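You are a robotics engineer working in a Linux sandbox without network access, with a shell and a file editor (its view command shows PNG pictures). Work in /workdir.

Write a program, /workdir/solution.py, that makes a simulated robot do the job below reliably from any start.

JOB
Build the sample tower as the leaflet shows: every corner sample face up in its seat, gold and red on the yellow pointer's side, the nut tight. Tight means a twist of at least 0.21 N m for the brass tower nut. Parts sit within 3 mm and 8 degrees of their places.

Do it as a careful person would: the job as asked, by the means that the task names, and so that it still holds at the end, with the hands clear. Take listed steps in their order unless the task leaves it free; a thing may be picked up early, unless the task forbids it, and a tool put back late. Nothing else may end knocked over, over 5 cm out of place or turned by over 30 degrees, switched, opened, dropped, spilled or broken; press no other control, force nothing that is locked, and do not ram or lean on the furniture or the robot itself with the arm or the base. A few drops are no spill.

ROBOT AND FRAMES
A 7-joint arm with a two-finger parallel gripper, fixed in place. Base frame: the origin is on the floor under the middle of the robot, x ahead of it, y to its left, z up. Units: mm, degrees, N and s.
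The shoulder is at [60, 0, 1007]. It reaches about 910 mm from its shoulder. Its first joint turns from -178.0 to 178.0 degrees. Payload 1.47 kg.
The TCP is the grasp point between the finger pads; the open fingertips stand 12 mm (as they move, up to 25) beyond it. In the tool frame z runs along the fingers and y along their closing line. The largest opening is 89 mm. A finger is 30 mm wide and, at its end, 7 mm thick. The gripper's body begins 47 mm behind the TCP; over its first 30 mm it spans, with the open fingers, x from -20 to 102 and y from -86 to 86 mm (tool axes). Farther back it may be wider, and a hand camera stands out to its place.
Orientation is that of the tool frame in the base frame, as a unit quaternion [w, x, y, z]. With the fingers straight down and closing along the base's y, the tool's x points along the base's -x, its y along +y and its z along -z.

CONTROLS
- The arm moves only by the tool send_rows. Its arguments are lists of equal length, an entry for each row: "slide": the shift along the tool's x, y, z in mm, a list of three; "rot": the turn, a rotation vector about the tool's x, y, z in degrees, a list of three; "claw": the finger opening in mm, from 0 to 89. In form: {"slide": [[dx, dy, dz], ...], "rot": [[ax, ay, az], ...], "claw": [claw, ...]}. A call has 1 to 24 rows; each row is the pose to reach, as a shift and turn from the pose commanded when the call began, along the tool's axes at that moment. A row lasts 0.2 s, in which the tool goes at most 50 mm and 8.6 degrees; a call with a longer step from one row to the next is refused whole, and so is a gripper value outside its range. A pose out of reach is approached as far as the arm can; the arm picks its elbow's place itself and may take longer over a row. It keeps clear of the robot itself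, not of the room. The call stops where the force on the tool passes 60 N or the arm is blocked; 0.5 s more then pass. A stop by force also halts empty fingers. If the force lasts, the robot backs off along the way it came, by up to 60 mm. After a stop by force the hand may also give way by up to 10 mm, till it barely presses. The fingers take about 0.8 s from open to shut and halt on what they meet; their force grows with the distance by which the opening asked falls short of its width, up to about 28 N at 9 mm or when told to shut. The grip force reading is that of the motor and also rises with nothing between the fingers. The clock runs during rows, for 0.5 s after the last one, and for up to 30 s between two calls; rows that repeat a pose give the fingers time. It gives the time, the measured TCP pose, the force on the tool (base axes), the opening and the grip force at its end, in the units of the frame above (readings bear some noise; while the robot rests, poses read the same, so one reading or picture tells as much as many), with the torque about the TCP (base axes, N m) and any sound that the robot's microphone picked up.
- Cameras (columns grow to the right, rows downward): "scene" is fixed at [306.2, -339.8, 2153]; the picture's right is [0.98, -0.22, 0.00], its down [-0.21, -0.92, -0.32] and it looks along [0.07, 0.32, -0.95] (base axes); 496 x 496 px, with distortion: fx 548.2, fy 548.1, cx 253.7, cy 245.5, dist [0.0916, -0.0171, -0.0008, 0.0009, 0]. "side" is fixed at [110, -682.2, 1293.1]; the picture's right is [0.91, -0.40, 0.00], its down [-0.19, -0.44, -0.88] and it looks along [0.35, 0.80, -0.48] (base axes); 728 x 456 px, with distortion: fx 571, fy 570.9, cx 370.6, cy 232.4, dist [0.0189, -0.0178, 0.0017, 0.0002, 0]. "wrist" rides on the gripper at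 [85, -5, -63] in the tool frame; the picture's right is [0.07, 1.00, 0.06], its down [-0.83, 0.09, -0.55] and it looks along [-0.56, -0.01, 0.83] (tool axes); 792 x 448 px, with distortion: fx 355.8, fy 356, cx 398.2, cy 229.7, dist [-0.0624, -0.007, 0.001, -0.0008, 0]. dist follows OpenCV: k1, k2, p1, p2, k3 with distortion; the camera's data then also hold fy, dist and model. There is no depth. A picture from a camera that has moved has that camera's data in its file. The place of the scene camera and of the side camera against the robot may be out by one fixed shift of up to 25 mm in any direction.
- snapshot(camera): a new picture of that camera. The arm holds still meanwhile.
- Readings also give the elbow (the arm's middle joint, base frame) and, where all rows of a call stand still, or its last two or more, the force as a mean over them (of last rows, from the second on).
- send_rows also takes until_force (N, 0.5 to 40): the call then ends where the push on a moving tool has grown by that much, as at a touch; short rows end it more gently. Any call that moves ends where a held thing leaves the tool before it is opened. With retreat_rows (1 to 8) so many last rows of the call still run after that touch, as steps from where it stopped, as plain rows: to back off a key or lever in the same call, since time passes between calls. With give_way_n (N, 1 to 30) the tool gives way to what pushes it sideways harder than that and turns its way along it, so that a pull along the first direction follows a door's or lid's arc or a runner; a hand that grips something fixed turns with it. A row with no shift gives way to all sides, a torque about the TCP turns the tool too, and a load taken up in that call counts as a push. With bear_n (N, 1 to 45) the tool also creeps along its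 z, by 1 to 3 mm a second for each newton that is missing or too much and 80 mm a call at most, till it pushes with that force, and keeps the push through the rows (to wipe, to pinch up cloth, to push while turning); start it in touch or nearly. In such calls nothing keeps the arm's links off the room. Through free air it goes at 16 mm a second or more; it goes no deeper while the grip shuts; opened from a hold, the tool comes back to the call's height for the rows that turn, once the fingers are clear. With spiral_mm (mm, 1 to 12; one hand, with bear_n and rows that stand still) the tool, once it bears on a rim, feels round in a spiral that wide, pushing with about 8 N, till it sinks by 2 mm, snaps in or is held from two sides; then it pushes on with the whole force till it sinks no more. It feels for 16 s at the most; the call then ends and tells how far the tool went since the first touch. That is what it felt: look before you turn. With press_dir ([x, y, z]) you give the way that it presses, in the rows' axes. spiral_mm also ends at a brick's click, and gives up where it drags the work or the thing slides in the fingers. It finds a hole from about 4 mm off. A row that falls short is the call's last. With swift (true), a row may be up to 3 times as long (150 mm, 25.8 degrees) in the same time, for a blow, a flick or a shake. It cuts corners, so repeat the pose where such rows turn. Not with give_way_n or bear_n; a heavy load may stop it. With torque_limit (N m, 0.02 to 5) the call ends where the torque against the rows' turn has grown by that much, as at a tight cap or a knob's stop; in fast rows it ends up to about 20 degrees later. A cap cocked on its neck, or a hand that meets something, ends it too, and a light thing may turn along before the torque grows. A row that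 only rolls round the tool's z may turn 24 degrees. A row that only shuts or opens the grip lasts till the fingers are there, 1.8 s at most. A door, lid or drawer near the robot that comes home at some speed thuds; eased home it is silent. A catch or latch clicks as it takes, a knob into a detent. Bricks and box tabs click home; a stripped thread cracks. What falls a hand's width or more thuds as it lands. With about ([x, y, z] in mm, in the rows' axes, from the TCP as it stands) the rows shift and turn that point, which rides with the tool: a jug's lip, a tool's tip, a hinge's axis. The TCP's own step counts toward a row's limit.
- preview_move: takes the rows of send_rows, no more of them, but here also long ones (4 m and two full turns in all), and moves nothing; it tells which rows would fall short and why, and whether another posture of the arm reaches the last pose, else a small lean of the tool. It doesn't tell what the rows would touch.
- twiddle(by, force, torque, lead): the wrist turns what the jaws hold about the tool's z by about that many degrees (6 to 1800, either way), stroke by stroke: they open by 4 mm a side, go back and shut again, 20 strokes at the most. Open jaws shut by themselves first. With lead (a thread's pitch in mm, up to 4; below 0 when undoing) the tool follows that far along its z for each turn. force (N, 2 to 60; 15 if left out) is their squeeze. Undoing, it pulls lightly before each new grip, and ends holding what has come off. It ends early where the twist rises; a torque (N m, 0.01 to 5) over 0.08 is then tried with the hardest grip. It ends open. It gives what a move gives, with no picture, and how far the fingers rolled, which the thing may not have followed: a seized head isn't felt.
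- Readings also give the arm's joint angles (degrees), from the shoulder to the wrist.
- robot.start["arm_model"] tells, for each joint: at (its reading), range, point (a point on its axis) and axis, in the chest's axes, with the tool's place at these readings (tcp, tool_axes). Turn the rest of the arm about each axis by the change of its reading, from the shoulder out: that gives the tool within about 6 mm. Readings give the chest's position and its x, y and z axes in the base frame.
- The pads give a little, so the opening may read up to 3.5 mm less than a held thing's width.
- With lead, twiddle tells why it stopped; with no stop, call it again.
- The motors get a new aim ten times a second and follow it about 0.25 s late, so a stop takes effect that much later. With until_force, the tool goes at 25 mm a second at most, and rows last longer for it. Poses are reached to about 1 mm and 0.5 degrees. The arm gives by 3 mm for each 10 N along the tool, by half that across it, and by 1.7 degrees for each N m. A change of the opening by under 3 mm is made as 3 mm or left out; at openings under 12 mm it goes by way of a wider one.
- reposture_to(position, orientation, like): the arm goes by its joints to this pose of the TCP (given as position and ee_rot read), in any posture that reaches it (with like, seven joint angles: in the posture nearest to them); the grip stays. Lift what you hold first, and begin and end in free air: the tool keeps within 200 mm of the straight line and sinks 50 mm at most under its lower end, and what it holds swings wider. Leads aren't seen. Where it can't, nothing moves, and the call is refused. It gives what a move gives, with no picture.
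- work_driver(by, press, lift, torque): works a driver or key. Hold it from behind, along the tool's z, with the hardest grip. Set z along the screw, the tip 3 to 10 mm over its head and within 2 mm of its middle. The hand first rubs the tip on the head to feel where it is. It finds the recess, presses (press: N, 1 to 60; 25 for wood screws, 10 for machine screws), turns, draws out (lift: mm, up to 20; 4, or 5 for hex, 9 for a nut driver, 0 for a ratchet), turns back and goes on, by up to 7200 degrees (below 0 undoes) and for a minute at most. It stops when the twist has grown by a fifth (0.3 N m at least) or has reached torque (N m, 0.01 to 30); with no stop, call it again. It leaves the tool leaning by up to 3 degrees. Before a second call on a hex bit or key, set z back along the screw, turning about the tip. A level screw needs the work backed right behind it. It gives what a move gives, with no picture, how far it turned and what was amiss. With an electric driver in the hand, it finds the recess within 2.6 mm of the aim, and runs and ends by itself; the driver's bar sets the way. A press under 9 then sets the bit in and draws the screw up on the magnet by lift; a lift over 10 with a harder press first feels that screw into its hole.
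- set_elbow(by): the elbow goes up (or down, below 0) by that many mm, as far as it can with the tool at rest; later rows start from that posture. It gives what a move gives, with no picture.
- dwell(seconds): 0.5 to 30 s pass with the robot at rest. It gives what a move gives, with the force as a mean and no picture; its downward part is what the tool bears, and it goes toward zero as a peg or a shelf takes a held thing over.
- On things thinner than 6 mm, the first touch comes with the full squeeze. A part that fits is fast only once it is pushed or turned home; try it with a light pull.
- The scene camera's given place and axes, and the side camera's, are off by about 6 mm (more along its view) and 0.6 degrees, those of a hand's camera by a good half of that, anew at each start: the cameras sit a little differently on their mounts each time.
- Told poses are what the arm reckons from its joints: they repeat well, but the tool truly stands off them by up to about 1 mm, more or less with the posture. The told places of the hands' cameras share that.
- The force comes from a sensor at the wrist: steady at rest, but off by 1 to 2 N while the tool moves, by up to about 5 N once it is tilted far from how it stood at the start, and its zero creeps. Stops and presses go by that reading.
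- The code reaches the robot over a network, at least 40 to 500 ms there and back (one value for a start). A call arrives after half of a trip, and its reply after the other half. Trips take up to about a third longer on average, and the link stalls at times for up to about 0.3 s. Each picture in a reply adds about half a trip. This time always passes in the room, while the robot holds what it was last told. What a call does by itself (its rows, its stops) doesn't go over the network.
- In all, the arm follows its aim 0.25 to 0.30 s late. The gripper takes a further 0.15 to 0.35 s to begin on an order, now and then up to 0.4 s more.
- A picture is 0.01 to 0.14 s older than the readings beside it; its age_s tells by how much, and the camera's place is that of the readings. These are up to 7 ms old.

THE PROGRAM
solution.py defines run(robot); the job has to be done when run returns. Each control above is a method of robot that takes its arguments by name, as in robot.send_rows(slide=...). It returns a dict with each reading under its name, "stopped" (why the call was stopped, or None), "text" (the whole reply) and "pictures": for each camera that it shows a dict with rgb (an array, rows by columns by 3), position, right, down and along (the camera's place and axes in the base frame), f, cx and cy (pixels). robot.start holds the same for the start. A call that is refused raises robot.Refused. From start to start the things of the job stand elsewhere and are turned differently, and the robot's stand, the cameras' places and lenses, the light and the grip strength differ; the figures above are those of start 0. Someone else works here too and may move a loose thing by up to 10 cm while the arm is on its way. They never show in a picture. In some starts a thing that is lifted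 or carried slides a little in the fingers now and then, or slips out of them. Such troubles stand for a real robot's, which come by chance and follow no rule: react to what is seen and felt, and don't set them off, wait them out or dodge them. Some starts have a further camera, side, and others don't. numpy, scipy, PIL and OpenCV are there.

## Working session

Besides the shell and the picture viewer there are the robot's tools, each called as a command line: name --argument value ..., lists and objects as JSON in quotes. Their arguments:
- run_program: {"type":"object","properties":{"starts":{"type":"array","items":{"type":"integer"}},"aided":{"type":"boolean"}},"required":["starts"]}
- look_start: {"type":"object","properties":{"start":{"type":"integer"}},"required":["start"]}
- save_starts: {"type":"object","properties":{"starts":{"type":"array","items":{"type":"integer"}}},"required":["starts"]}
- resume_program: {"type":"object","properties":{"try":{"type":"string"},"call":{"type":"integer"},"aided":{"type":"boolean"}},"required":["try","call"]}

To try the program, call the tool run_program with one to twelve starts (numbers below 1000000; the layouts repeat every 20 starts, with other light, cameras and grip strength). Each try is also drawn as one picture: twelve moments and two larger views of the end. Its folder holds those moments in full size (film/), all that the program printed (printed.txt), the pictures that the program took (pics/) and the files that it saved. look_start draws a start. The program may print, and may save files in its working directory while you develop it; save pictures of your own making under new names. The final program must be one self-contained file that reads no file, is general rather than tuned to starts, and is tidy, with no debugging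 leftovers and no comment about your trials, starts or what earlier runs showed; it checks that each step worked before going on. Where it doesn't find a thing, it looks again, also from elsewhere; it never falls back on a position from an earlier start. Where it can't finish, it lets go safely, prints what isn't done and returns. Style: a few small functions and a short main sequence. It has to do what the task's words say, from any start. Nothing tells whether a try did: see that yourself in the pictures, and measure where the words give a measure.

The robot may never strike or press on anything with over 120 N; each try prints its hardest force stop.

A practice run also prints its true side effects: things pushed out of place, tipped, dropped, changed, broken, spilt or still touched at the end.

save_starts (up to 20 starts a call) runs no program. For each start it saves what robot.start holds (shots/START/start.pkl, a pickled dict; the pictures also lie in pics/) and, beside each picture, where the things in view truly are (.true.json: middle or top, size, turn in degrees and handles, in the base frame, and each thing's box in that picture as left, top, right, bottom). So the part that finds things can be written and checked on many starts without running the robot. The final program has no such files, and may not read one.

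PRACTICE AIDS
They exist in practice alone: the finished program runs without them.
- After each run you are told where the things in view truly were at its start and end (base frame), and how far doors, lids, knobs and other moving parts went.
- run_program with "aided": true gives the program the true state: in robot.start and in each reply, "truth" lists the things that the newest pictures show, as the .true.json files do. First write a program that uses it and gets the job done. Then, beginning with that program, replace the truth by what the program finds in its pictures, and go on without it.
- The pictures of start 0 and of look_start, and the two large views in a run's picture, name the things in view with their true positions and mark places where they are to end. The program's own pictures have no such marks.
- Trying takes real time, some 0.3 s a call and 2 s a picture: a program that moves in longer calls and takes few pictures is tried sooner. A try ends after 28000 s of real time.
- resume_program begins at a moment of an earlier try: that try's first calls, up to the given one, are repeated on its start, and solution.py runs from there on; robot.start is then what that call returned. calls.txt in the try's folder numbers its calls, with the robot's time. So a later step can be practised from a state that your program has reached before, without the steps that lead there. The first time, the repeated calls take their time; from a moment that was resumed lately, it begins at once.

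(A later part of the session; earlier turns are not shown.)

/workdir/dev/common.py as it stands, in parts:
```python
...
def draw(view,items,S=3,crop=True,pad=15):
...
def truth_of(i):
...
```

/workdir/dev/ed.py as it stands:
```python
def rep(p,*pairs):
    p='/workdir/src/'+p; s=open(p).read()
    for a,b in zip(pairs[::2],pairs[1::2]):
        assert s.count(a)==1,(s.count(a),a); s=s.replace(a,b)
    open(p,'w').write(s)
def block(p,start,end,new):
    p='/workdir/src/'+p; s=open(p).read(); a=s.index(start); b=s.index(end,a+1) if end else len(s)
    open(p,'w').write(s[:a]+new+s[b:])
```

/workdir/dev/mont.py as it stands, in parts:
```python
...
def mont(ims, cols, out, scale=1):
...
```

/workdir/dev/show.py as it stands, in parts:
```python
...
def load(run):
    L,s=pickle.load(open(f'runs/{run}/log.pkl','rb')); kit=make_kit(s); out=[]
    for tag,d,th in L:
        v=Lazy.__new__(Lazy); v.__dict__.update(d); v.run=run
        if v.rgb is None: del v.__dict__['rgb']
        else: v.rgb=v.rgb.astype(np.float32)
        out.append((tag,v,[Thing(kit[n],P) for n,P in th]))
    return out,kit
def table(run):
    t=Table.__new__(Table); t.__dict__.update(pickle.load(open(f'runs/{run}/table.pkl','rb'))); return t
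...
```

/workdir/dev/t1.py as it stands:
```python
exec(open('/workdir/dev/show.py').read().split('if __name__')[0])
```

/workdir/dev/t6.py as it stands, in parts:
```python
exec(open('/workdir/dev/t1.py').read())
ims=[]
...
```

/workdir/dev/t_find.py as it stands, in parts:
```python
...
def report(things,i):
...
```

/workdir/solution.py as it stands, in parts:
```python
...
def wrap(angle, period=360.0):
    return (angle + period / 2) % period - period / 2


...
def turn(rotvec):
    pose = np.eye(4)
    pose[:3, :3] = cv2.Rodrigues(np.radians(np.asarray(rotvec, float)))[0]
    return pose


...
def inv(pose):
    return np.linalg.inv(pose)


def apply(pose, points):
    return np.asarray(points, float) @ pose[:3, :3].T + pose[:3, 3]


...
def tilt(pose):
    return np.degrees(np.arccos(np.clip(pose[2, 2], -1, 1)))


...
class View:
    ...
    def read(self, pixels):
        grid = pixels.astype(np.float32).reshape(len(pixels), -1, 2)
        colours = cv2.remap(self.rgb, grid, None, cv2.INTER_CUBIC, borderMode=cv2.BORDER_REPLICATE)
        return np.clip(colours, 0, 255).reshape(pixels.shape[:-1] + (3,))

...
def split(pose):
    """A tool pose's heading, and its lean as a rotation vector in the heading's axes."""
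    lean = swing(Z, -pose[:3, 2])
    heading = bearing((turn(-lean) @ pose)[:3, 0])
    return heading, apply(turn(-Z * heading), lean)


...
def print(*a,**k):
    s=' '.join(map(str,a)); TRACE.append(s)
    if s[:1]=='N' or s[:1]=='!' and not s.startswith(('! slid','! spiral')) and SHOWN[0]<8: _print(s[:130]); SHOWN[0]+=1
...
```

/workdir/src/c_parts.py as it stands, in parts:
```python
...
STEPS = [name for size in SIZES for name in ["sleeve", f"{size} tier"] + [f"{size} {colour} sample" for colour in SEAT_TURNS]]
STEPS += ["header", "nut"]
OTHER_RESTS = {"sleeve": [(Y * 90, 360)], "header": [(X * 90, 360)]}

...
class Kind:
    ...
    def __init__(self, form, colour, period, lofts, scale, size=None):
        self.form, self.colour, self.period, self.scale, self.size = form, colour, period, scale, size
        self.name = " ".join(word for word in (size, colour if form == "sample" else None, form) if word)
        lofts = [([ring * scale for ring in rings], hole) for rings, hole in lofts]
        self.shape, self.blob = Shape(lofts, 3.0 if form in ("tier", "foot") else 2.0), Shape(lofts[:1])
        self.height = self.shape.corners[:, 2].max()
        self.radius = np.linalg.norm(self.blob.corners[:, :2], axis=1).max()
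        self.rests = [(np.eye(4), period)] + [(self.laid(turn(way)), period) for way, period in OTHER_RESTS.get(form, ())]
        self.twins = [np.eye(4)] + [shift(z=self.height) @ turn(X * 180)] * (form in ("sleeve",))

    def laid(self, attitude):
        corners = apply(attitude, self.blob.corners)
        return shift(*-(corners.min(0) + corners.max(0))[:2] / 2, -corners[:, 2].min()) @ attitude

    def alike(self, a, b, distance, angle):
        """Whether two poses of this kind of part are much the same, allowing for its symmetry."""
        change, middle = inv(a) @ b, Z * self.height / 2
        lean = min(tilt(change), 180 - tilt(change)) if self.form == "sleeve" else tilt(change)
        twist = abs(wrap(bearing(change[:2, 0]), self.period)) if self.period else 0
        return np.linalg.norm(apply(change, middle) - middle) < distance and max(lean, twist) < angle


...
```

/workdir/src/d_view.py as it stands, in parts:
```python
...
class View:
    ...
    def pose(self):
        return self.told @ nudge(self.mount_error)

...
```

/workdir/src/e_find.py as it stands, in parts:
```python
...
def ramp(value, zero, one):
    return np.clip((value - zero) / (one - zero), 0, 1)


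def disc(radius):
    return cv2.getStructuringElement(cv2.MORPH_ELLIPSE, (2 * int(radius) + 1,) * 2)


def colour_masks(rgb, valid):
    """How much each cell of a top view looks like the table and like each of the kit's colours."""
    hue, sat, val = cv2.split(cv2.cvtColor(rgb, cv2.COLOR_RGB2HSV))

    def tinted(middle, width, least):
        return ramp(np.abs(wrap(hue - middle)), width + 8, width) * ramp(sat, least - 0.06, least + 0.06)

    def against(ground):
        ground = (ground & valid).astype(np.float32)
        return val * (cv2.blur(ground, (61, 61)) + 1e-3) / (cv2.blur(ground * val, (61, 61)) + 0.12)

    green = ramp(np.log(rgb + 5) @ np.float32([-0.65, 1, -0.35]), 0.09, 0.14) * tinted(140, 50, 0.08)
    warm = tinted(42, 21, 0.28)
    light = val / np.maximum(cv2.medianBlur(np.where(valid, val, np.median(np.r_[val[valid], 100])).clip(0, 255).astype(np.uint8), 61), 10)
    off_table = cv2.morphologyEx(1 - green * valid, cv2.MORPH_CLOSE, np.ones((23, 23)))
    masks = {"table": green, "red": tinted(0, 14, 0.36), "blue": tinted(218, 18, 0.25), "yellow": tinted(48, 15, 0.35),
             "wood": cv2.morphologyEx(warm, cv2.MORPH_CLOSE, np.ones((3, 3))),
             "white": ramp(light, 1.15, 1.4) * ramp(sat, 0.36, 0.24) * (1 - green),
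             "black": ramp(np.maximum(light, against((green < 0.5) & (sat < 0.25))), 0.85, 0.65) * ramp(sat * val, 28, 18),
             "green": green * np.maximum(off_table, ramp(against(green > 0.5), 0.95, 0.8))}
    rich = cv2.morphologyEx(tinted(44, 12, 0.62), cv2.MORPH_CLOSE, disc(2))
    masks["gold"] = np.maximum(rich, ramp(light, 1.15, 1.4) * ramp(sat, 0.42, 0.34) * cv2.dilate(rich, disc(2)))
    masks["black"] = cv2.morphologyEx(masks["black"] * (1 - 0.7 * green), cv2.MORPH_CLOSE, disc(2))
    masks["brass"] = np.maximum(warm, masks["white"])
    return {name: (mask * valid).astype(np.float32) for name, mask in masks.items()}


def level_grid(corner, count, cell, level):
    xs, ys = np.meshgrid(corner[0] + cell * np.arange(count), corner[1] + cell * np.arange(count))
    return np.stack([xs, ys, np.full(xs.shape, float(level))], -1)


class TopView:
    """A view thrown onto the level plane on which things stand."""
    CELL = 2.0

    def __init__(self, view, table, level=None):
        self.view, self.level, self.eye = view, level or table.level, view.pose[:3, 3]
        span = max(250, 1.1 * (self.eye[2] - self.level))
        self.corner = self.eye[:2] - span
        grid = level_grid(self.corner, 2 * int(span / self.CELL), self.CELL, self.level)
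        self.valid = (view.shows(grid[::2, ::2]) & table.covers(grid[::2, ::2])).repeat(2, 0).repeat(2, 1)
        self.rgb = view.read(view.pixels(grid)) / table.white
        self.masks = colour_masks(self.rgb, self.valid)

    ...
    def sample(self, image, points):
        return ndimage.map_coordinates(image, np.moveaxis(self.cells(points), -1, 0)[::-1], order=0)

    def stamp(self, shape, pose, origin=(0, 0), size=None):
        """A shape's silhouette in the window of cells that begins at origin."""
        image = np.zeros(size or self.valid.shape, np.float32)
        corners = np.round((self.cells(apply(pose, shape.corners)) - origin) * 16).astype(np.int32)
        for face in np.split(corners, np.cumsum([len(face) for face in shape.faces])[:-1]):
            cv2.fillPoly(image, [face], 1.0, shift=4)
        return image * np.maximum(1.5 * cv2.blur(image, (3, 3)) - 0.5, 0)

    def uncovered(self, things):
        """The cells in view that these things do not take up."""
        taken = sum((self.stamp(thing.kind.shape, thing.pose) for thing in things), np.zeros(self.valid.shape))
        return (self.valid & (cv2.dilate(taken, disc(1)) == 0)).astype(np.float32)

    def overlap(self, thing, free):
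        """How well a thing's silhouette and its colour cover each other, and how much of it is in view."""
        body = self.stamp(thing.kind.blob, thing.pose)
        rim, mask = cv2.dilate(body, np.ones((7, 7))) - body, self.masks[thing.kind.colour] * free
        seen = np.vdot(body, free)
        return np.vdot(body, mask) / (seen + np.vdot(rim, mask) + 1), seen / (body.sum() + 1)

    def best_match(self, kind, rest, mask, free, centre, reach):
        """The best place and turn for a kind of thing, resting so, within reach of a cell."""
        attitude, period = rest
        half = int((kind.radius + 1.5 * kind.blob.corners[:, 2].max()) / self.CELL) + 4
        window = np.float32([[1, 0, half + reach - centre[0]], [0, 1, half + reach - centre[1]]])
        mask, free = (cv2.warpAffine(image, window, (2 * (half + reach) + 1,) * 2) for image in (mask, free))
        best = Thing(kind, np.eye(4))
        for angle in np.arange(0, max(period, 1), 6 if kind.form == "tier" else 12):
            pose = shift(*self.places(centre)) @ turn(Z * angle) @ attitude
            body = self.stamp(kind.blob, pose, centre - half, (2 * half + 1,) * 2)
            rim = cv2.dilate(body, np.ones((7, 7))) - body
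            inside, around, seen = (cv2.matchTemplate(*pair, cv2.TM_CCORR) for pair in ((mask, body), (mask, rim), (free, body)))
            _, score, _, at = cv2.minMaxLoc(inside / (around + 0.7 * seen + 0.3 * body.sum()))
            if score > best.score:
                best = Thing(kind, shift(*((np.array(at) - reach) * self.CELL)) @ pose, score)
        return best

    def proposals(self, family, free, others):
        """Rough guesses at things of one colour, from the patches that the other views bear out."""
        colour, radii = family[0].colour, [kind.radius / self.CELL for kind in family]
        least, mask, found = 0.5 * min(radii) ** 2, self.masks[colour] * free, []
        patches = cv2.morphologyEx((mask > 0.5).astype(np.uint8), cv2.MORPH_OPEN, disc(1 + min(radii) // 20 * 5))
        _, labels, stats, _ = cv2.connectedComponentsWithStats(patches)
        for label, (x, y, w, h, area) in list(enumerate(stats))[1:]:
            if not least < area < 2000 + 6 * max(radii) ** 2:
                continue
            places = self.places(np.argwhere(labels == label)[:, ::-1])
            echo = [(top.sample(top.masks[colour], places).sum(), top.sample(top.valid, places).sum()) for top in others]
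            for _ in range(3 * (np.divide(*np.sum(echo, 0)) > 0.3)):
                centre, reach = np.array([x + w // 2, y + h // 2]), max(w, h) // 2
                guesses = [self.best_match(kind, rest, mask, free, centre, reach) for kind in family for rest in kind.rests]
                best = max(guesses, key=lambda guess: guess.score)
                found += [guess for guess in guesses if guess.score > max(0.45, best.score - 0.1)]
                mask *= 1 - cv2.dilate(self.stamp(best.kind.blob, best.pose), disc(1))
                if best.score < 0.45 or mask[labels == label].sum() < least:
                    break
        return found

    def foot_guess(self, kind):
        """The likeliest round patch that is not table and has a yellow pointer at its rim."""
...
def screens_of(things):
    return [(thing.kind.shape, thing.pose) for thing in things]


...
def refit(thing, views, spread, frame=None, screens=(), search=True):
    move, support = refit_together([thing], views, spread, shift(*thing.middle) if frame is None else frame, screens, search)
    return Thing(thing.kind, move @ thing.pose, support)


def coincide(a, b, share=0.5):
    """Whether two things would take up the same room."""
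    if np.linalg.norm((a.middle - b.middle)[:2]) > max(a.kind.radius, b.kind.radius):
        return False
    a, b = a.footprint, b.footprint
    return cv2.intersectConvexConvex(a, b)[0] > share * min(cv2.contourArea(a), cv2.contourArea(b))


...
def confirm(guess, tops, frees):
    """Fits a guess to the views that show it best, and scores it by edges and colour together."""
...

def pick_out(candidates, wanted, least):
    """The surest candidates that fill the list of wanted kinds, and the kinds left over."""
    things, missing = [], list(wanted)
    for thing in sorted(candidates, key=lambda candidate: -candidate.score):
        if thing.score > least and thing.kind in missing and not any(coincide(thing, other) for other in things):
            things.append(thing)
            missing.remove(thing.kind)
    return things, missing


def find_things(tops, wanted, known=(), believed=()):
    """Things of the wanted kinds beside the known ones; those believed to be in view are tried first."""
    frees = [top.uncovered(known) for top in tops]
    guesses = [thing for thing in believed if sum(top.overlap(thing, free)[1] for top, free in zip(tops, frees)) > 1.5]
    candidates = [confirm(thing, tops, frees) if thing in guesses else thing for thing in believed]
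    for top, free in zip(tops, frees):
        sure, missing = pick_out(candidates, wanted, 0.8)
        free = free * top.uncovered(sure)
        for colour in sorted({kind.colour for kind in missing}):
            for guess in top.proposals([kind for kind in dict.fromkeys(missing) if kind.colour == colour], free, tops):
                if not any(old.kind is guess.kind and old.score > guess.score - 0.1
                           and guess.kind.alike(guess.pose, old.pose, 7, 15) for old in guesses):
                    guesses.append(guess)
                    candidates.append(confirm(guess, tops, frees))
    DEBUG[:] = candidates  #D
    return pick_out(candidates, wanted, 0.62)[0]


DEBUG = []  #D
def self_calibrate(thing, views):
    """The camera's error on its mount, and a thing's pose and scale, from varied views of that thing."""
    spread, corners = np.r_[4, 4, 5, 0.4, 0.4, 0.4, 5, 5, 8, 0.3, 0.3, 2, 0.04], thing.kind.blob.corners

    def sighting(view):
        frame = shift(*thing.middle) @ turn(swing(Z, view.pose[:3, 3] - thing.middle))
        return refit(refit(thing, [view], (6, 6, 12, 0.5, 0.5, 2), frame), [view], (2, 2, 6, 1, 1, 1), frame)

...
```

View /workdir/v/a.png

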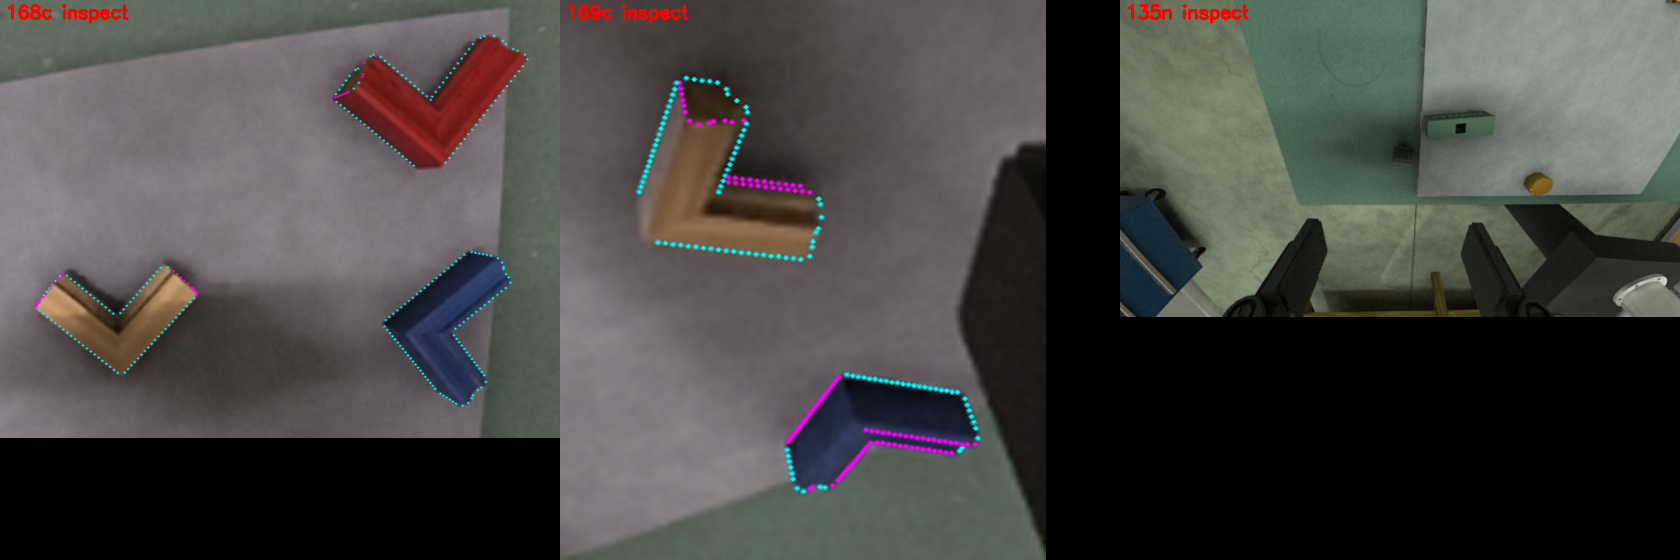

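```bash
cd /workdir && grep -n '"gold"\]\|"brass"\]\|"gold":' runs/017_start15/solution.py; cat > /tmp/p.py <<'E'
import sys; sys.path.insert(0,'dev')
from ed import *
rep('c_parts.py','OTHER_RESTS = {"sleeve": [(Y * 90, 360)], "header": [(X * 90, 360)]}','OTHER_RESTS = {"sleeve": [Y * 90], "header": [X * 90], "sample": [X * -90, Y * 90, X * 180]}',
 '[(self.laid(turn(way)), period) for way, period in OTHER_RESTS.get(form, ())]','[(self.laid(turn(way)), 360) for way in OTHER_RESTS.get(form, ())]',
 '(form in ("sleeve",))','(form == "sleeve")')
block('e_find.py','def colour_masks','def level_grid','''def colour_masks(rgb, valid, on_wood):
    """How much each cell of a top view looks like the table and like each of the kit's colours."""
    hue, sat, val = cv2.split(cv2.cvtColor(rgb, cv2.COLOR_RGB2HSV))

    def tinted(middle, width, least):
        return ramp(np.abs(wrap(hue - middle)), width + 8, width) * ramp(sat, least - 0.06, least + 0.06)

    def against(ground):
        ground = (ground & valid).astype(np.float32)
        return val * (cv2.blur(ground, (61, 61)) + 1e-3) / (cv2.blur(ground * val, (61, 61)) + 0.12)

    def closed(mask, kernel):
        return cv2.morphologyEx(mask, cv2.MORPH_CLOSE, kernel)

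    green = ramp(np.log(rgb + 5) @ np.float32([-0.65, 1, -0.35]), 0.09, 0.14) * tinted(140, 50, 0.08)
    warm, rich = closed(tinted(42, 21, 0.28), np.ones((3, 3))), closed(tinted(44, 12, 0.62), disc(2))
    filled = np.where(valid, val, np.median(np.r_[val[valid], 100])).clip(0, 255).astype(np.uint8)
    light = val / np.maximum(cv2.medianBlur(filled, 61), 10)
    white = (ramp(light, 0.55, 0.75) if on_wood else ramp(light, 1.15, 1.4)) * ramp(sat, 0.36, 0.24) * (1 - green)
    gold = np.maximum(rich, ramp(light, 1.15, 1.4) * ramp(sat, 0.42, 0.34) * cv2.dilate(rich, disc(2)))
    dark = ramp(np.maximum(light, against((green < 0.5) & (sat < 0.25))), 0.85, 0.65) * ramp(sat * val, 28, 18)
    masks = {"table": green, "red": tinted(0, 14, 0.36), "blue": tinted(218, 18, 0.25), "yellow": tinted(48, 15, 0.35),
             "wood": warm, "bare": warm * (1 - gold), "gold": gold if on_wood else np.maximum(gold, 0.7 * warm),
             "white": white, "brass": np.maximum(warm, white), "black": closed(dark * (1 - 0.7 * green), disc(2)),
             "green": green * np.maximum(closed(1 - green * valid, np.ones((23, 23))), ramp(against(green > 0.5), 0.95, 0.8))}
    return {name: (mask * valid).astype(np.float32) for name, mask in masks.items()}


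''')
rep('e_find.py','''    """A view thrown onto the level plane on which things stand."""''','''    """A view thrown onto the level plane on which things stand: that of the mats, or of a tier on the tower."""''',
'colour_masks(self.rgb, self.valid)','colour_masks(self.rgb, self.valid, level is not None)',
'''        body = self.stamp(thing.kind.blob, thing.pose)
        rim, mask = cv2.dilate(body, np.ones((7, 7))) - body, self.masks[thing.kind.colour] * free
''','''        body, mask = self.stamp(thing.kind.blob, thing.pose), self.masks[thing.kind.colour]
        if thing.kind.form == "sample" and tilt(thing.pose) > 45:          # its back and ends are bare wood
            back = self.stamp(thing.kind.blob, thing.pose @ np.diag([1, 1, 0, 1])) * (apply(inv(thing.pose), self.eye)[2] < 0)
            mask = np.maximum(mask * (1 - back), self.masks["bare"])
        rim, mask = cv2.dilate(body, np.ones((7, 7))) - body, mask * free
''',
'1.5 * kind.blob.corners[:, 2].max()','1.5 * apply(attitude, kind.blob.corners)[:, 2].max()',
'def proposals(self, family, free, others):','def proposals(self, family, free, others, tumbled):',
'''        colour, radii = family[0].colour, [kind.radius / self.CELL for kind in family]
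        least, mask, found = 0.5 * min(radii) ** 2, self.masks[colour] * free, []
''','''        def tint(top):
            return np.maximum(top.masks[family[0].colour], top.masks["bare"] * tumbled)

        radii = [kind.radius / self.CELL for kind in family]
        ways = [(kind, rest) for kind in family for k, rest in enumerate(kind.rests) if kind.form != "sample" or (k > 0) == tumbled]
        least, mask, found = 0.5 * min(radii) ** 2, tint(self) * free, []
''',
'top.sample(top.masks[colour], places)','top.sample(tint(top), places)',
'for kind in family for rest in kind.rests]\n','for kind, rest in ways]\n')
block('e_find.py','def pick_out','DEBUG = []','''def pick_out(candidates, wanted, least):
    """The candidates that together fill the list of wanted kinds best, and the kinds left over."""
    sites = {}
    for thing in sorted((thing for thing in candidates if thing.score > least), key=lambda thing: -thing.score):
        site = next((other for other in sites if coincide(thing, other)), thing)
        sites.setdefault(site, {}).setdefault(thing.kind, thing)
    offers = [[site.get(kind) for kind in wanted] for site in sites.values()]
    gains = np.reshape([[thing.score - least if thing else 0 for thing in row] for row in offers], (len(offers), len(wanted)))
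    chosen = {k: offers[row][k] for row, k in zip(*optimize.linear_sum_assignment(-gains)) if offers[row][k]}
    return list(chosen.values()), [kind for k, kind in enumerate(wanted) if k not in chosen]


def find_things(tops, wanted, known=(), believed=(), lost=None):
    """Things of the wanted kinds beside the known ones.

    Those believed to be in view are tried first. A lost sample is sought on its other faces too.
    """
    frees = [top.uncovered(known) for top in tops]
    guesses = [thing for thing in believed if sum(top.overlap(thing, free)[1] for top, free in zip(tops, frees)) > 1.5]
    candidates = [confirm(thing, tops, frees) if thing in guesses else thing for thing in believed]
    for top, free in zip(tops, frees):
        sure, missing = pick_out(candidates, wanted, 0.8)
        free = free * top.uncovered(sure)
        searches = [([kind for kind in dict.fromkeys(missing) if kind.colour == colour], False)
                    for colour in sorted({kind.colour for kind in missing})]
        for family, tumbled in searches + [([lost], True)] * (lost in missing and lost.form == "sample"):
            for guess in top.proposals(family, free, tops, tumbled):
                if not any(old.kind is guess.kind and old.score > guess.score - 0.1
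                           and guess.kind.alike(guess.pose, old.pose, 7, 15) for old in guesses):
                    guesses.append(guess)
                    candidates.append(confirm(guess, tops, frees))
    DEBUG[:] = candidates  #D
    return pick_out(candidates, wanted, 0.62)[0]


''')
E
python3 /tmp/p.py; cat > dev/t7.py <<'E'
exec(open('/workdir/dev/t1.py').read())
exec(open('dev/t_find.py').read().split('if __name')[0].split('\n',1)[1])
for run in sys.argv[1:]:
    L,kit=load(run); T=table(run); i=int(run.split('start')[1]); t0=time.time()
    V=[v for t,v,th in L if t=='survey']; old=[th for t,v,th in L if t=='survey'][0]
    tops=[TopView(v,T) for v in V]; foot=refit(max((top.foot_guess(kit['foot']) for top in tops),key=lambda g:g.score),V,(4,4,4,0,0,3)); tiers=[t for t in old if t.kind.form=='tier']
    for t in tiers: t.score=1
    need=[kit[n] for n in STEPS]
    s=find_things(tops[::-1],[k for k in need if k.form=='sample'],tiers+[foot]); C=list(DEBUG)
    p=find_things(tops,[k for k in need if not k.size],s+tiers+[foot]); C+=DEBUG
    tr,_=truth_of(i); names={n for n,_,_ in tr}
    print(run,len(s+p+tiers),'%.0fs'%(time.time()-t0),'gold',[round(float(t.score),2) for t in s if t.kind.colour=='gold'],'moved',[t.kind.name for t in s+p if not any(o.kind is t.kind and coincide(o,t) for o in old)],'false',[(c.kind.name[:12],round(float(c.score),2)) for c in sorted(C,key=lambda c:-c.score) if not any(c.kind is t.kind and coincide(c,t) for t in s+p)][:2])
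    m=report([t for t in s+p+tiers if t.kind.name in names],i); m.remove('foot')
    if m: print('   missing',m)
E
python3 dev/t7.py 016_start1 017_start{2,3,4,5} > /tmp/a.txt 2>&1 & python3 dev/t7.py 017_start{14,15,16,17}; wait; cat /tmp/a.txt
```

```text
173:SEAT_TURNS = {"white": 180, "blue": 90, "red": 0, "gold": 270}     # from the corner left of the pointer
448:    masks["gold"] = np.maximum(warm, masks["white"] * cv2.dilate(tinted(42, 15, 0.55), np.ones((5, 5))))
450:    masks["brass"] = np.maximum(warm, masks["white"])
017_start14 20 43s gold [0.78, 0.69, 0.7] moved ['large gold sample', 'small gold sample'] false [('medium white', 0.78), ('small gold s', 0.74)]
   ?large gold 0.69 z736 t0; small gold 0.70 t0/22; ?sleeve 0.73 z746 t100
   missing ['sleeve', 'large gold sample']
017_start15 20 23s gold [0.9, 0.8, 0.72] moved [] false [('medium white', 0.74), ('medium red s', 0.73)]
   large red 0.90 t9/8; ?large white 0.87 z759 t6
   missing ['large white sample']
017_start16 20 35s gold [0.82, 0.81, 0.77] moved [] false [('small white ', 0.73), ('small red sa', 0.7)]
   ?medium white 0.88 z749 t6; large gold 0.81 t3/0
   missing ['medium white sample']
017_start17 20 16s gold [0.82, 0.8, 0.79] moved [] false [('medium red s', 0.69), ('small gold s', 0.67)]
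   
016_start1 20 48s gold [0.79, 0.75, 0.71] moved [] false [('medium white', 0.68), ('medium white', 0.67)]
   medium gold 0.71 t0/0
017_start2 20 56s gold [0.77, 0.74, 0.71] moved [] false [('small white ', 0.73), ('small blue s', 0.71)]
   ?small gold 0.77 z759 t7; large gold 0.71 t0/0; small tier 1.00 t3/0
   missing ['small gold sample']
017_start3 20 36s gold [0.77, 0.75, 0.74] moved ['large white sample', 'medium white sample'] false [('medium white', 0.77), ('medium gold ', 0.73)]
   large red 0.93 t10/9; ?medium gold 0.77 z757 t8; small gold 0.74 t0/18
   missing ['medium gold sample']
017_start4 20 24s gold [0.8, 0.75, 0.72] moved [] false [('medium blue ', 0.7), ('medium gold ', 0.7)]
   sleeve 0.85 t90/90
017_start5 20 28s gold [0.82, 0.78, 0.77] moved [] false [('medium blue ', 0.79), ('medium white', 0.77)]
   large red 0.88 t0/9
```

```bash
cd /workdir && cat > /tmp/p.py <<'E'
import sys; sys.path.insert(0,'dev')
from ed import *
rep('e_find.py','0.7 * warm','0.6 * warm','''        self.masks = colour_masks(self.rgb, self.valid, level is not None)
''','''        self.masks = colour_masks(self.rgb, self.valid, level is not None)
        if self.eye[2] - self.level > 350 and level is None:          # too far off to tell gold from wood
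            self.masks["gold"] = np.maximum(self.masks["gold"], self.masks["wood"])
''')
E
python3 /tmp/p.py; cat > dev/t8.py <<'E'
exec(open('/workdir/dev/t1.py').read())
sh=lambda C:[(c.kind.name[:12],round(float(c.score),2),int(tilt(c.pose))) for c in C]
run='017_start15'; L,kit=load(run); T=table(run)
print([int(v.pose[2,3]-T.level) for t,v,_ in L if t=='survey'],max(v.pose[2,3]-T.level for t,v,_ in L if t=='inspect'))
tops=[TopView(L[k][1],T) for k in (168,169)]
bel=[t for t in [th for g,v,th in L[:167] if g=='inspect'][-1] if t.kind.colour!='white']
t0=time.time(); f=find_things(tops,[kit[n] for n in STEPS[-6:]],[],bel,kit['small white sample']); print(time.time()-t0,sh(f),sh(DEBUG))
ims=[sq(draw(t.view,screens_of([x for x in f if x.kind.colour=='white'])),300) for t in tops]; mont(ims,2,'v/a.png')
for run in ['016_start1']+['017_start%d'%i for i in (2,5,14,16,17)]:
    L,kit=load(run); T=table(run); tower=[]; out=[]
    for k,(tag,v,th) in enumerate(L):
        if tag=='tower': foot=th[0]
        if tag=='check':
            t=th[0]; views=[L[k-2][1],L[k-1][1]]
            if t.kind.form=='tier': tower=[]
            elif t.kind.colour in('white','gold'):
                tops=[TopView(v,T,t.pose[2,3]) for v in views]; pt=[TopView(v,T,t.pose[2,3]) for v in prev]
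                f=find_things(tops,[t.kind],tower); ov=lambda tops:np.mean([top.overlap(t,top.uncovered(tower))[0] for top in tops])
                out.append('%s %.2f/%.2f:%s'%(t.kind.colour[0],ov(tops),ov(pt),f and '%.2f%s'%(f[0].score,'' if t.kind.alike(t.pose,f[0].pose,2,3) else 'X')))
            if t.kind.form=='sample': tower.append(t)
            prev=views
    print(run[4:],*out,sep=' | ')
E
python3 dev/t7.py 017_start{2,3,14} > /tmp/a.txt 2>&1 & python3 dev/t8.py; wait; cat /tmp/a.txt
```

```text
[432, 429, 430, 431, 430, 431, 431, 430] 209.31643001898078
5.833877801895142 [('small blue s', 0.94, 0), ('small red sa', 0.9, 0), ('small white ', 0.87, 180)] [('small blue s', 0.0, 0), ('nut', 0.0, 0), ('header', 0.0, 0), ('small red sa', 0.0, 0), ('small gold s', 0.0, 0), ('small blue s', 0.94, 0), ('small blue s', 0.54, 0), ('small blue s', 0.58, 0), ('nut', 0.54, 0), ('nut', 0.35, 0), ('nut', 0.49, 0), ('nut', 0.43, 0), ('small gold s', 0.68, 0), ('small gold s', 0.36, 0), ('header', 0.45, 0), ('header', 0.43, 90), ('header', 0.41, 0), ('header', 0.43, 90), ('header', 0.33, 90), ('header', 0.37, 0), ('header', 0.35, 90), ('small red sa', 0.9, 0), ('small red sa', 0.38, 0), ('small white ', 0.87, 180), ('small white ', 0.39, 90), ('small white ', 0.41, 90), ('small white ', 0.41, 180), ('small white ', 0.41, 90), ('small white ', 0.38, 90), ('small white ', 0.32, 180), ('small white ', 0.36, 180), ('nut', 0.58, 0), ('nut', 0.34, 0), ('nut', 0.5, 0), ('small gold s', 0.41, 0), ('small gold s', 0.56, 0), ('small gold s', 0.31, 0), ('header', 0.34, 0), ('header', 0.36, 90), ('header', 0.31, 0), ('header', 0.32, 90), ('header', 0.46, 0), ('header', 0.55, 90), ('header', 0.4, 0), ('header', 0.27, 90)]
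start1 | w 0.71/0.04:0.77 | g 0.54/0.01:[] | w 0.70/0.06:0.79 | g 0.68/0.02:0.67 | w 0.65/0.06:[] | g 0.71/0.03:0.72
start2 | w 0.83/0.10:0.82 | g 0.80/0.00:0.67
start5 | w 0.84/0.04:0.88 | g 0.51/0.02:[] | w 0.74/0.05:0.79 | g 0.59/0.05:0.66X | w 0.70/0.05:0.75 | g 0.69/0.04:0.79
start14 | w 0.83/0.02:0.87 | g 0.66/0.06:0.68 | w 0.75/0.03:0.80 | g 0.71/0.03:0.70X | w 0.66/0.08:0.83X | g 0.72/0.07:0.74
start16 | w 0.79/0.05:0.77 | g 0.84/0.00:0.80X | w 0.73/0.04:0.77 | g 0.81/0.02:0.86 | w 0.67/0.10:0.76 | g 0.73/0.03:0.80
start17 | w 0.83/0.05:0.85 | g 0.81/0.03:0.78 | w 0.76/0.05:0.86 | g 0.76/0.03:0.77 | w 0.74/0.09:0.82 | g 0.74/0.04:0.78
017_start2 20 41s gold [0.82, 0.8, 0.77] moved [] false [('small white ', 0.73), ('small blue s', 0.71)]
   ?small gold 0.82 z759 t7; small tier 1.00 t3/0
   missing ['small gold sample']
017_start3 20 42s gold [0.81, 0.77, 0.74] moved ['large white sample', 'medium white sample'] false [('medium white', 0.77), ('small gold s', 0.72)]
   large red 0.93 t10/9; ?medium gold 0.81 z757 t8; small gold 0.74 t0/18
   missing ['medium gold sample']
017_start14 20 30s gold [0.84, 0.74, 0.73] moved [] false [('medium white', 0.78), ('medium blue ', 0.74)]
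   ?small gold 0.73 z735 t0; ?sleeve 0.73 z746 t100
   missing ['sleeve', 'small gold sample']
```

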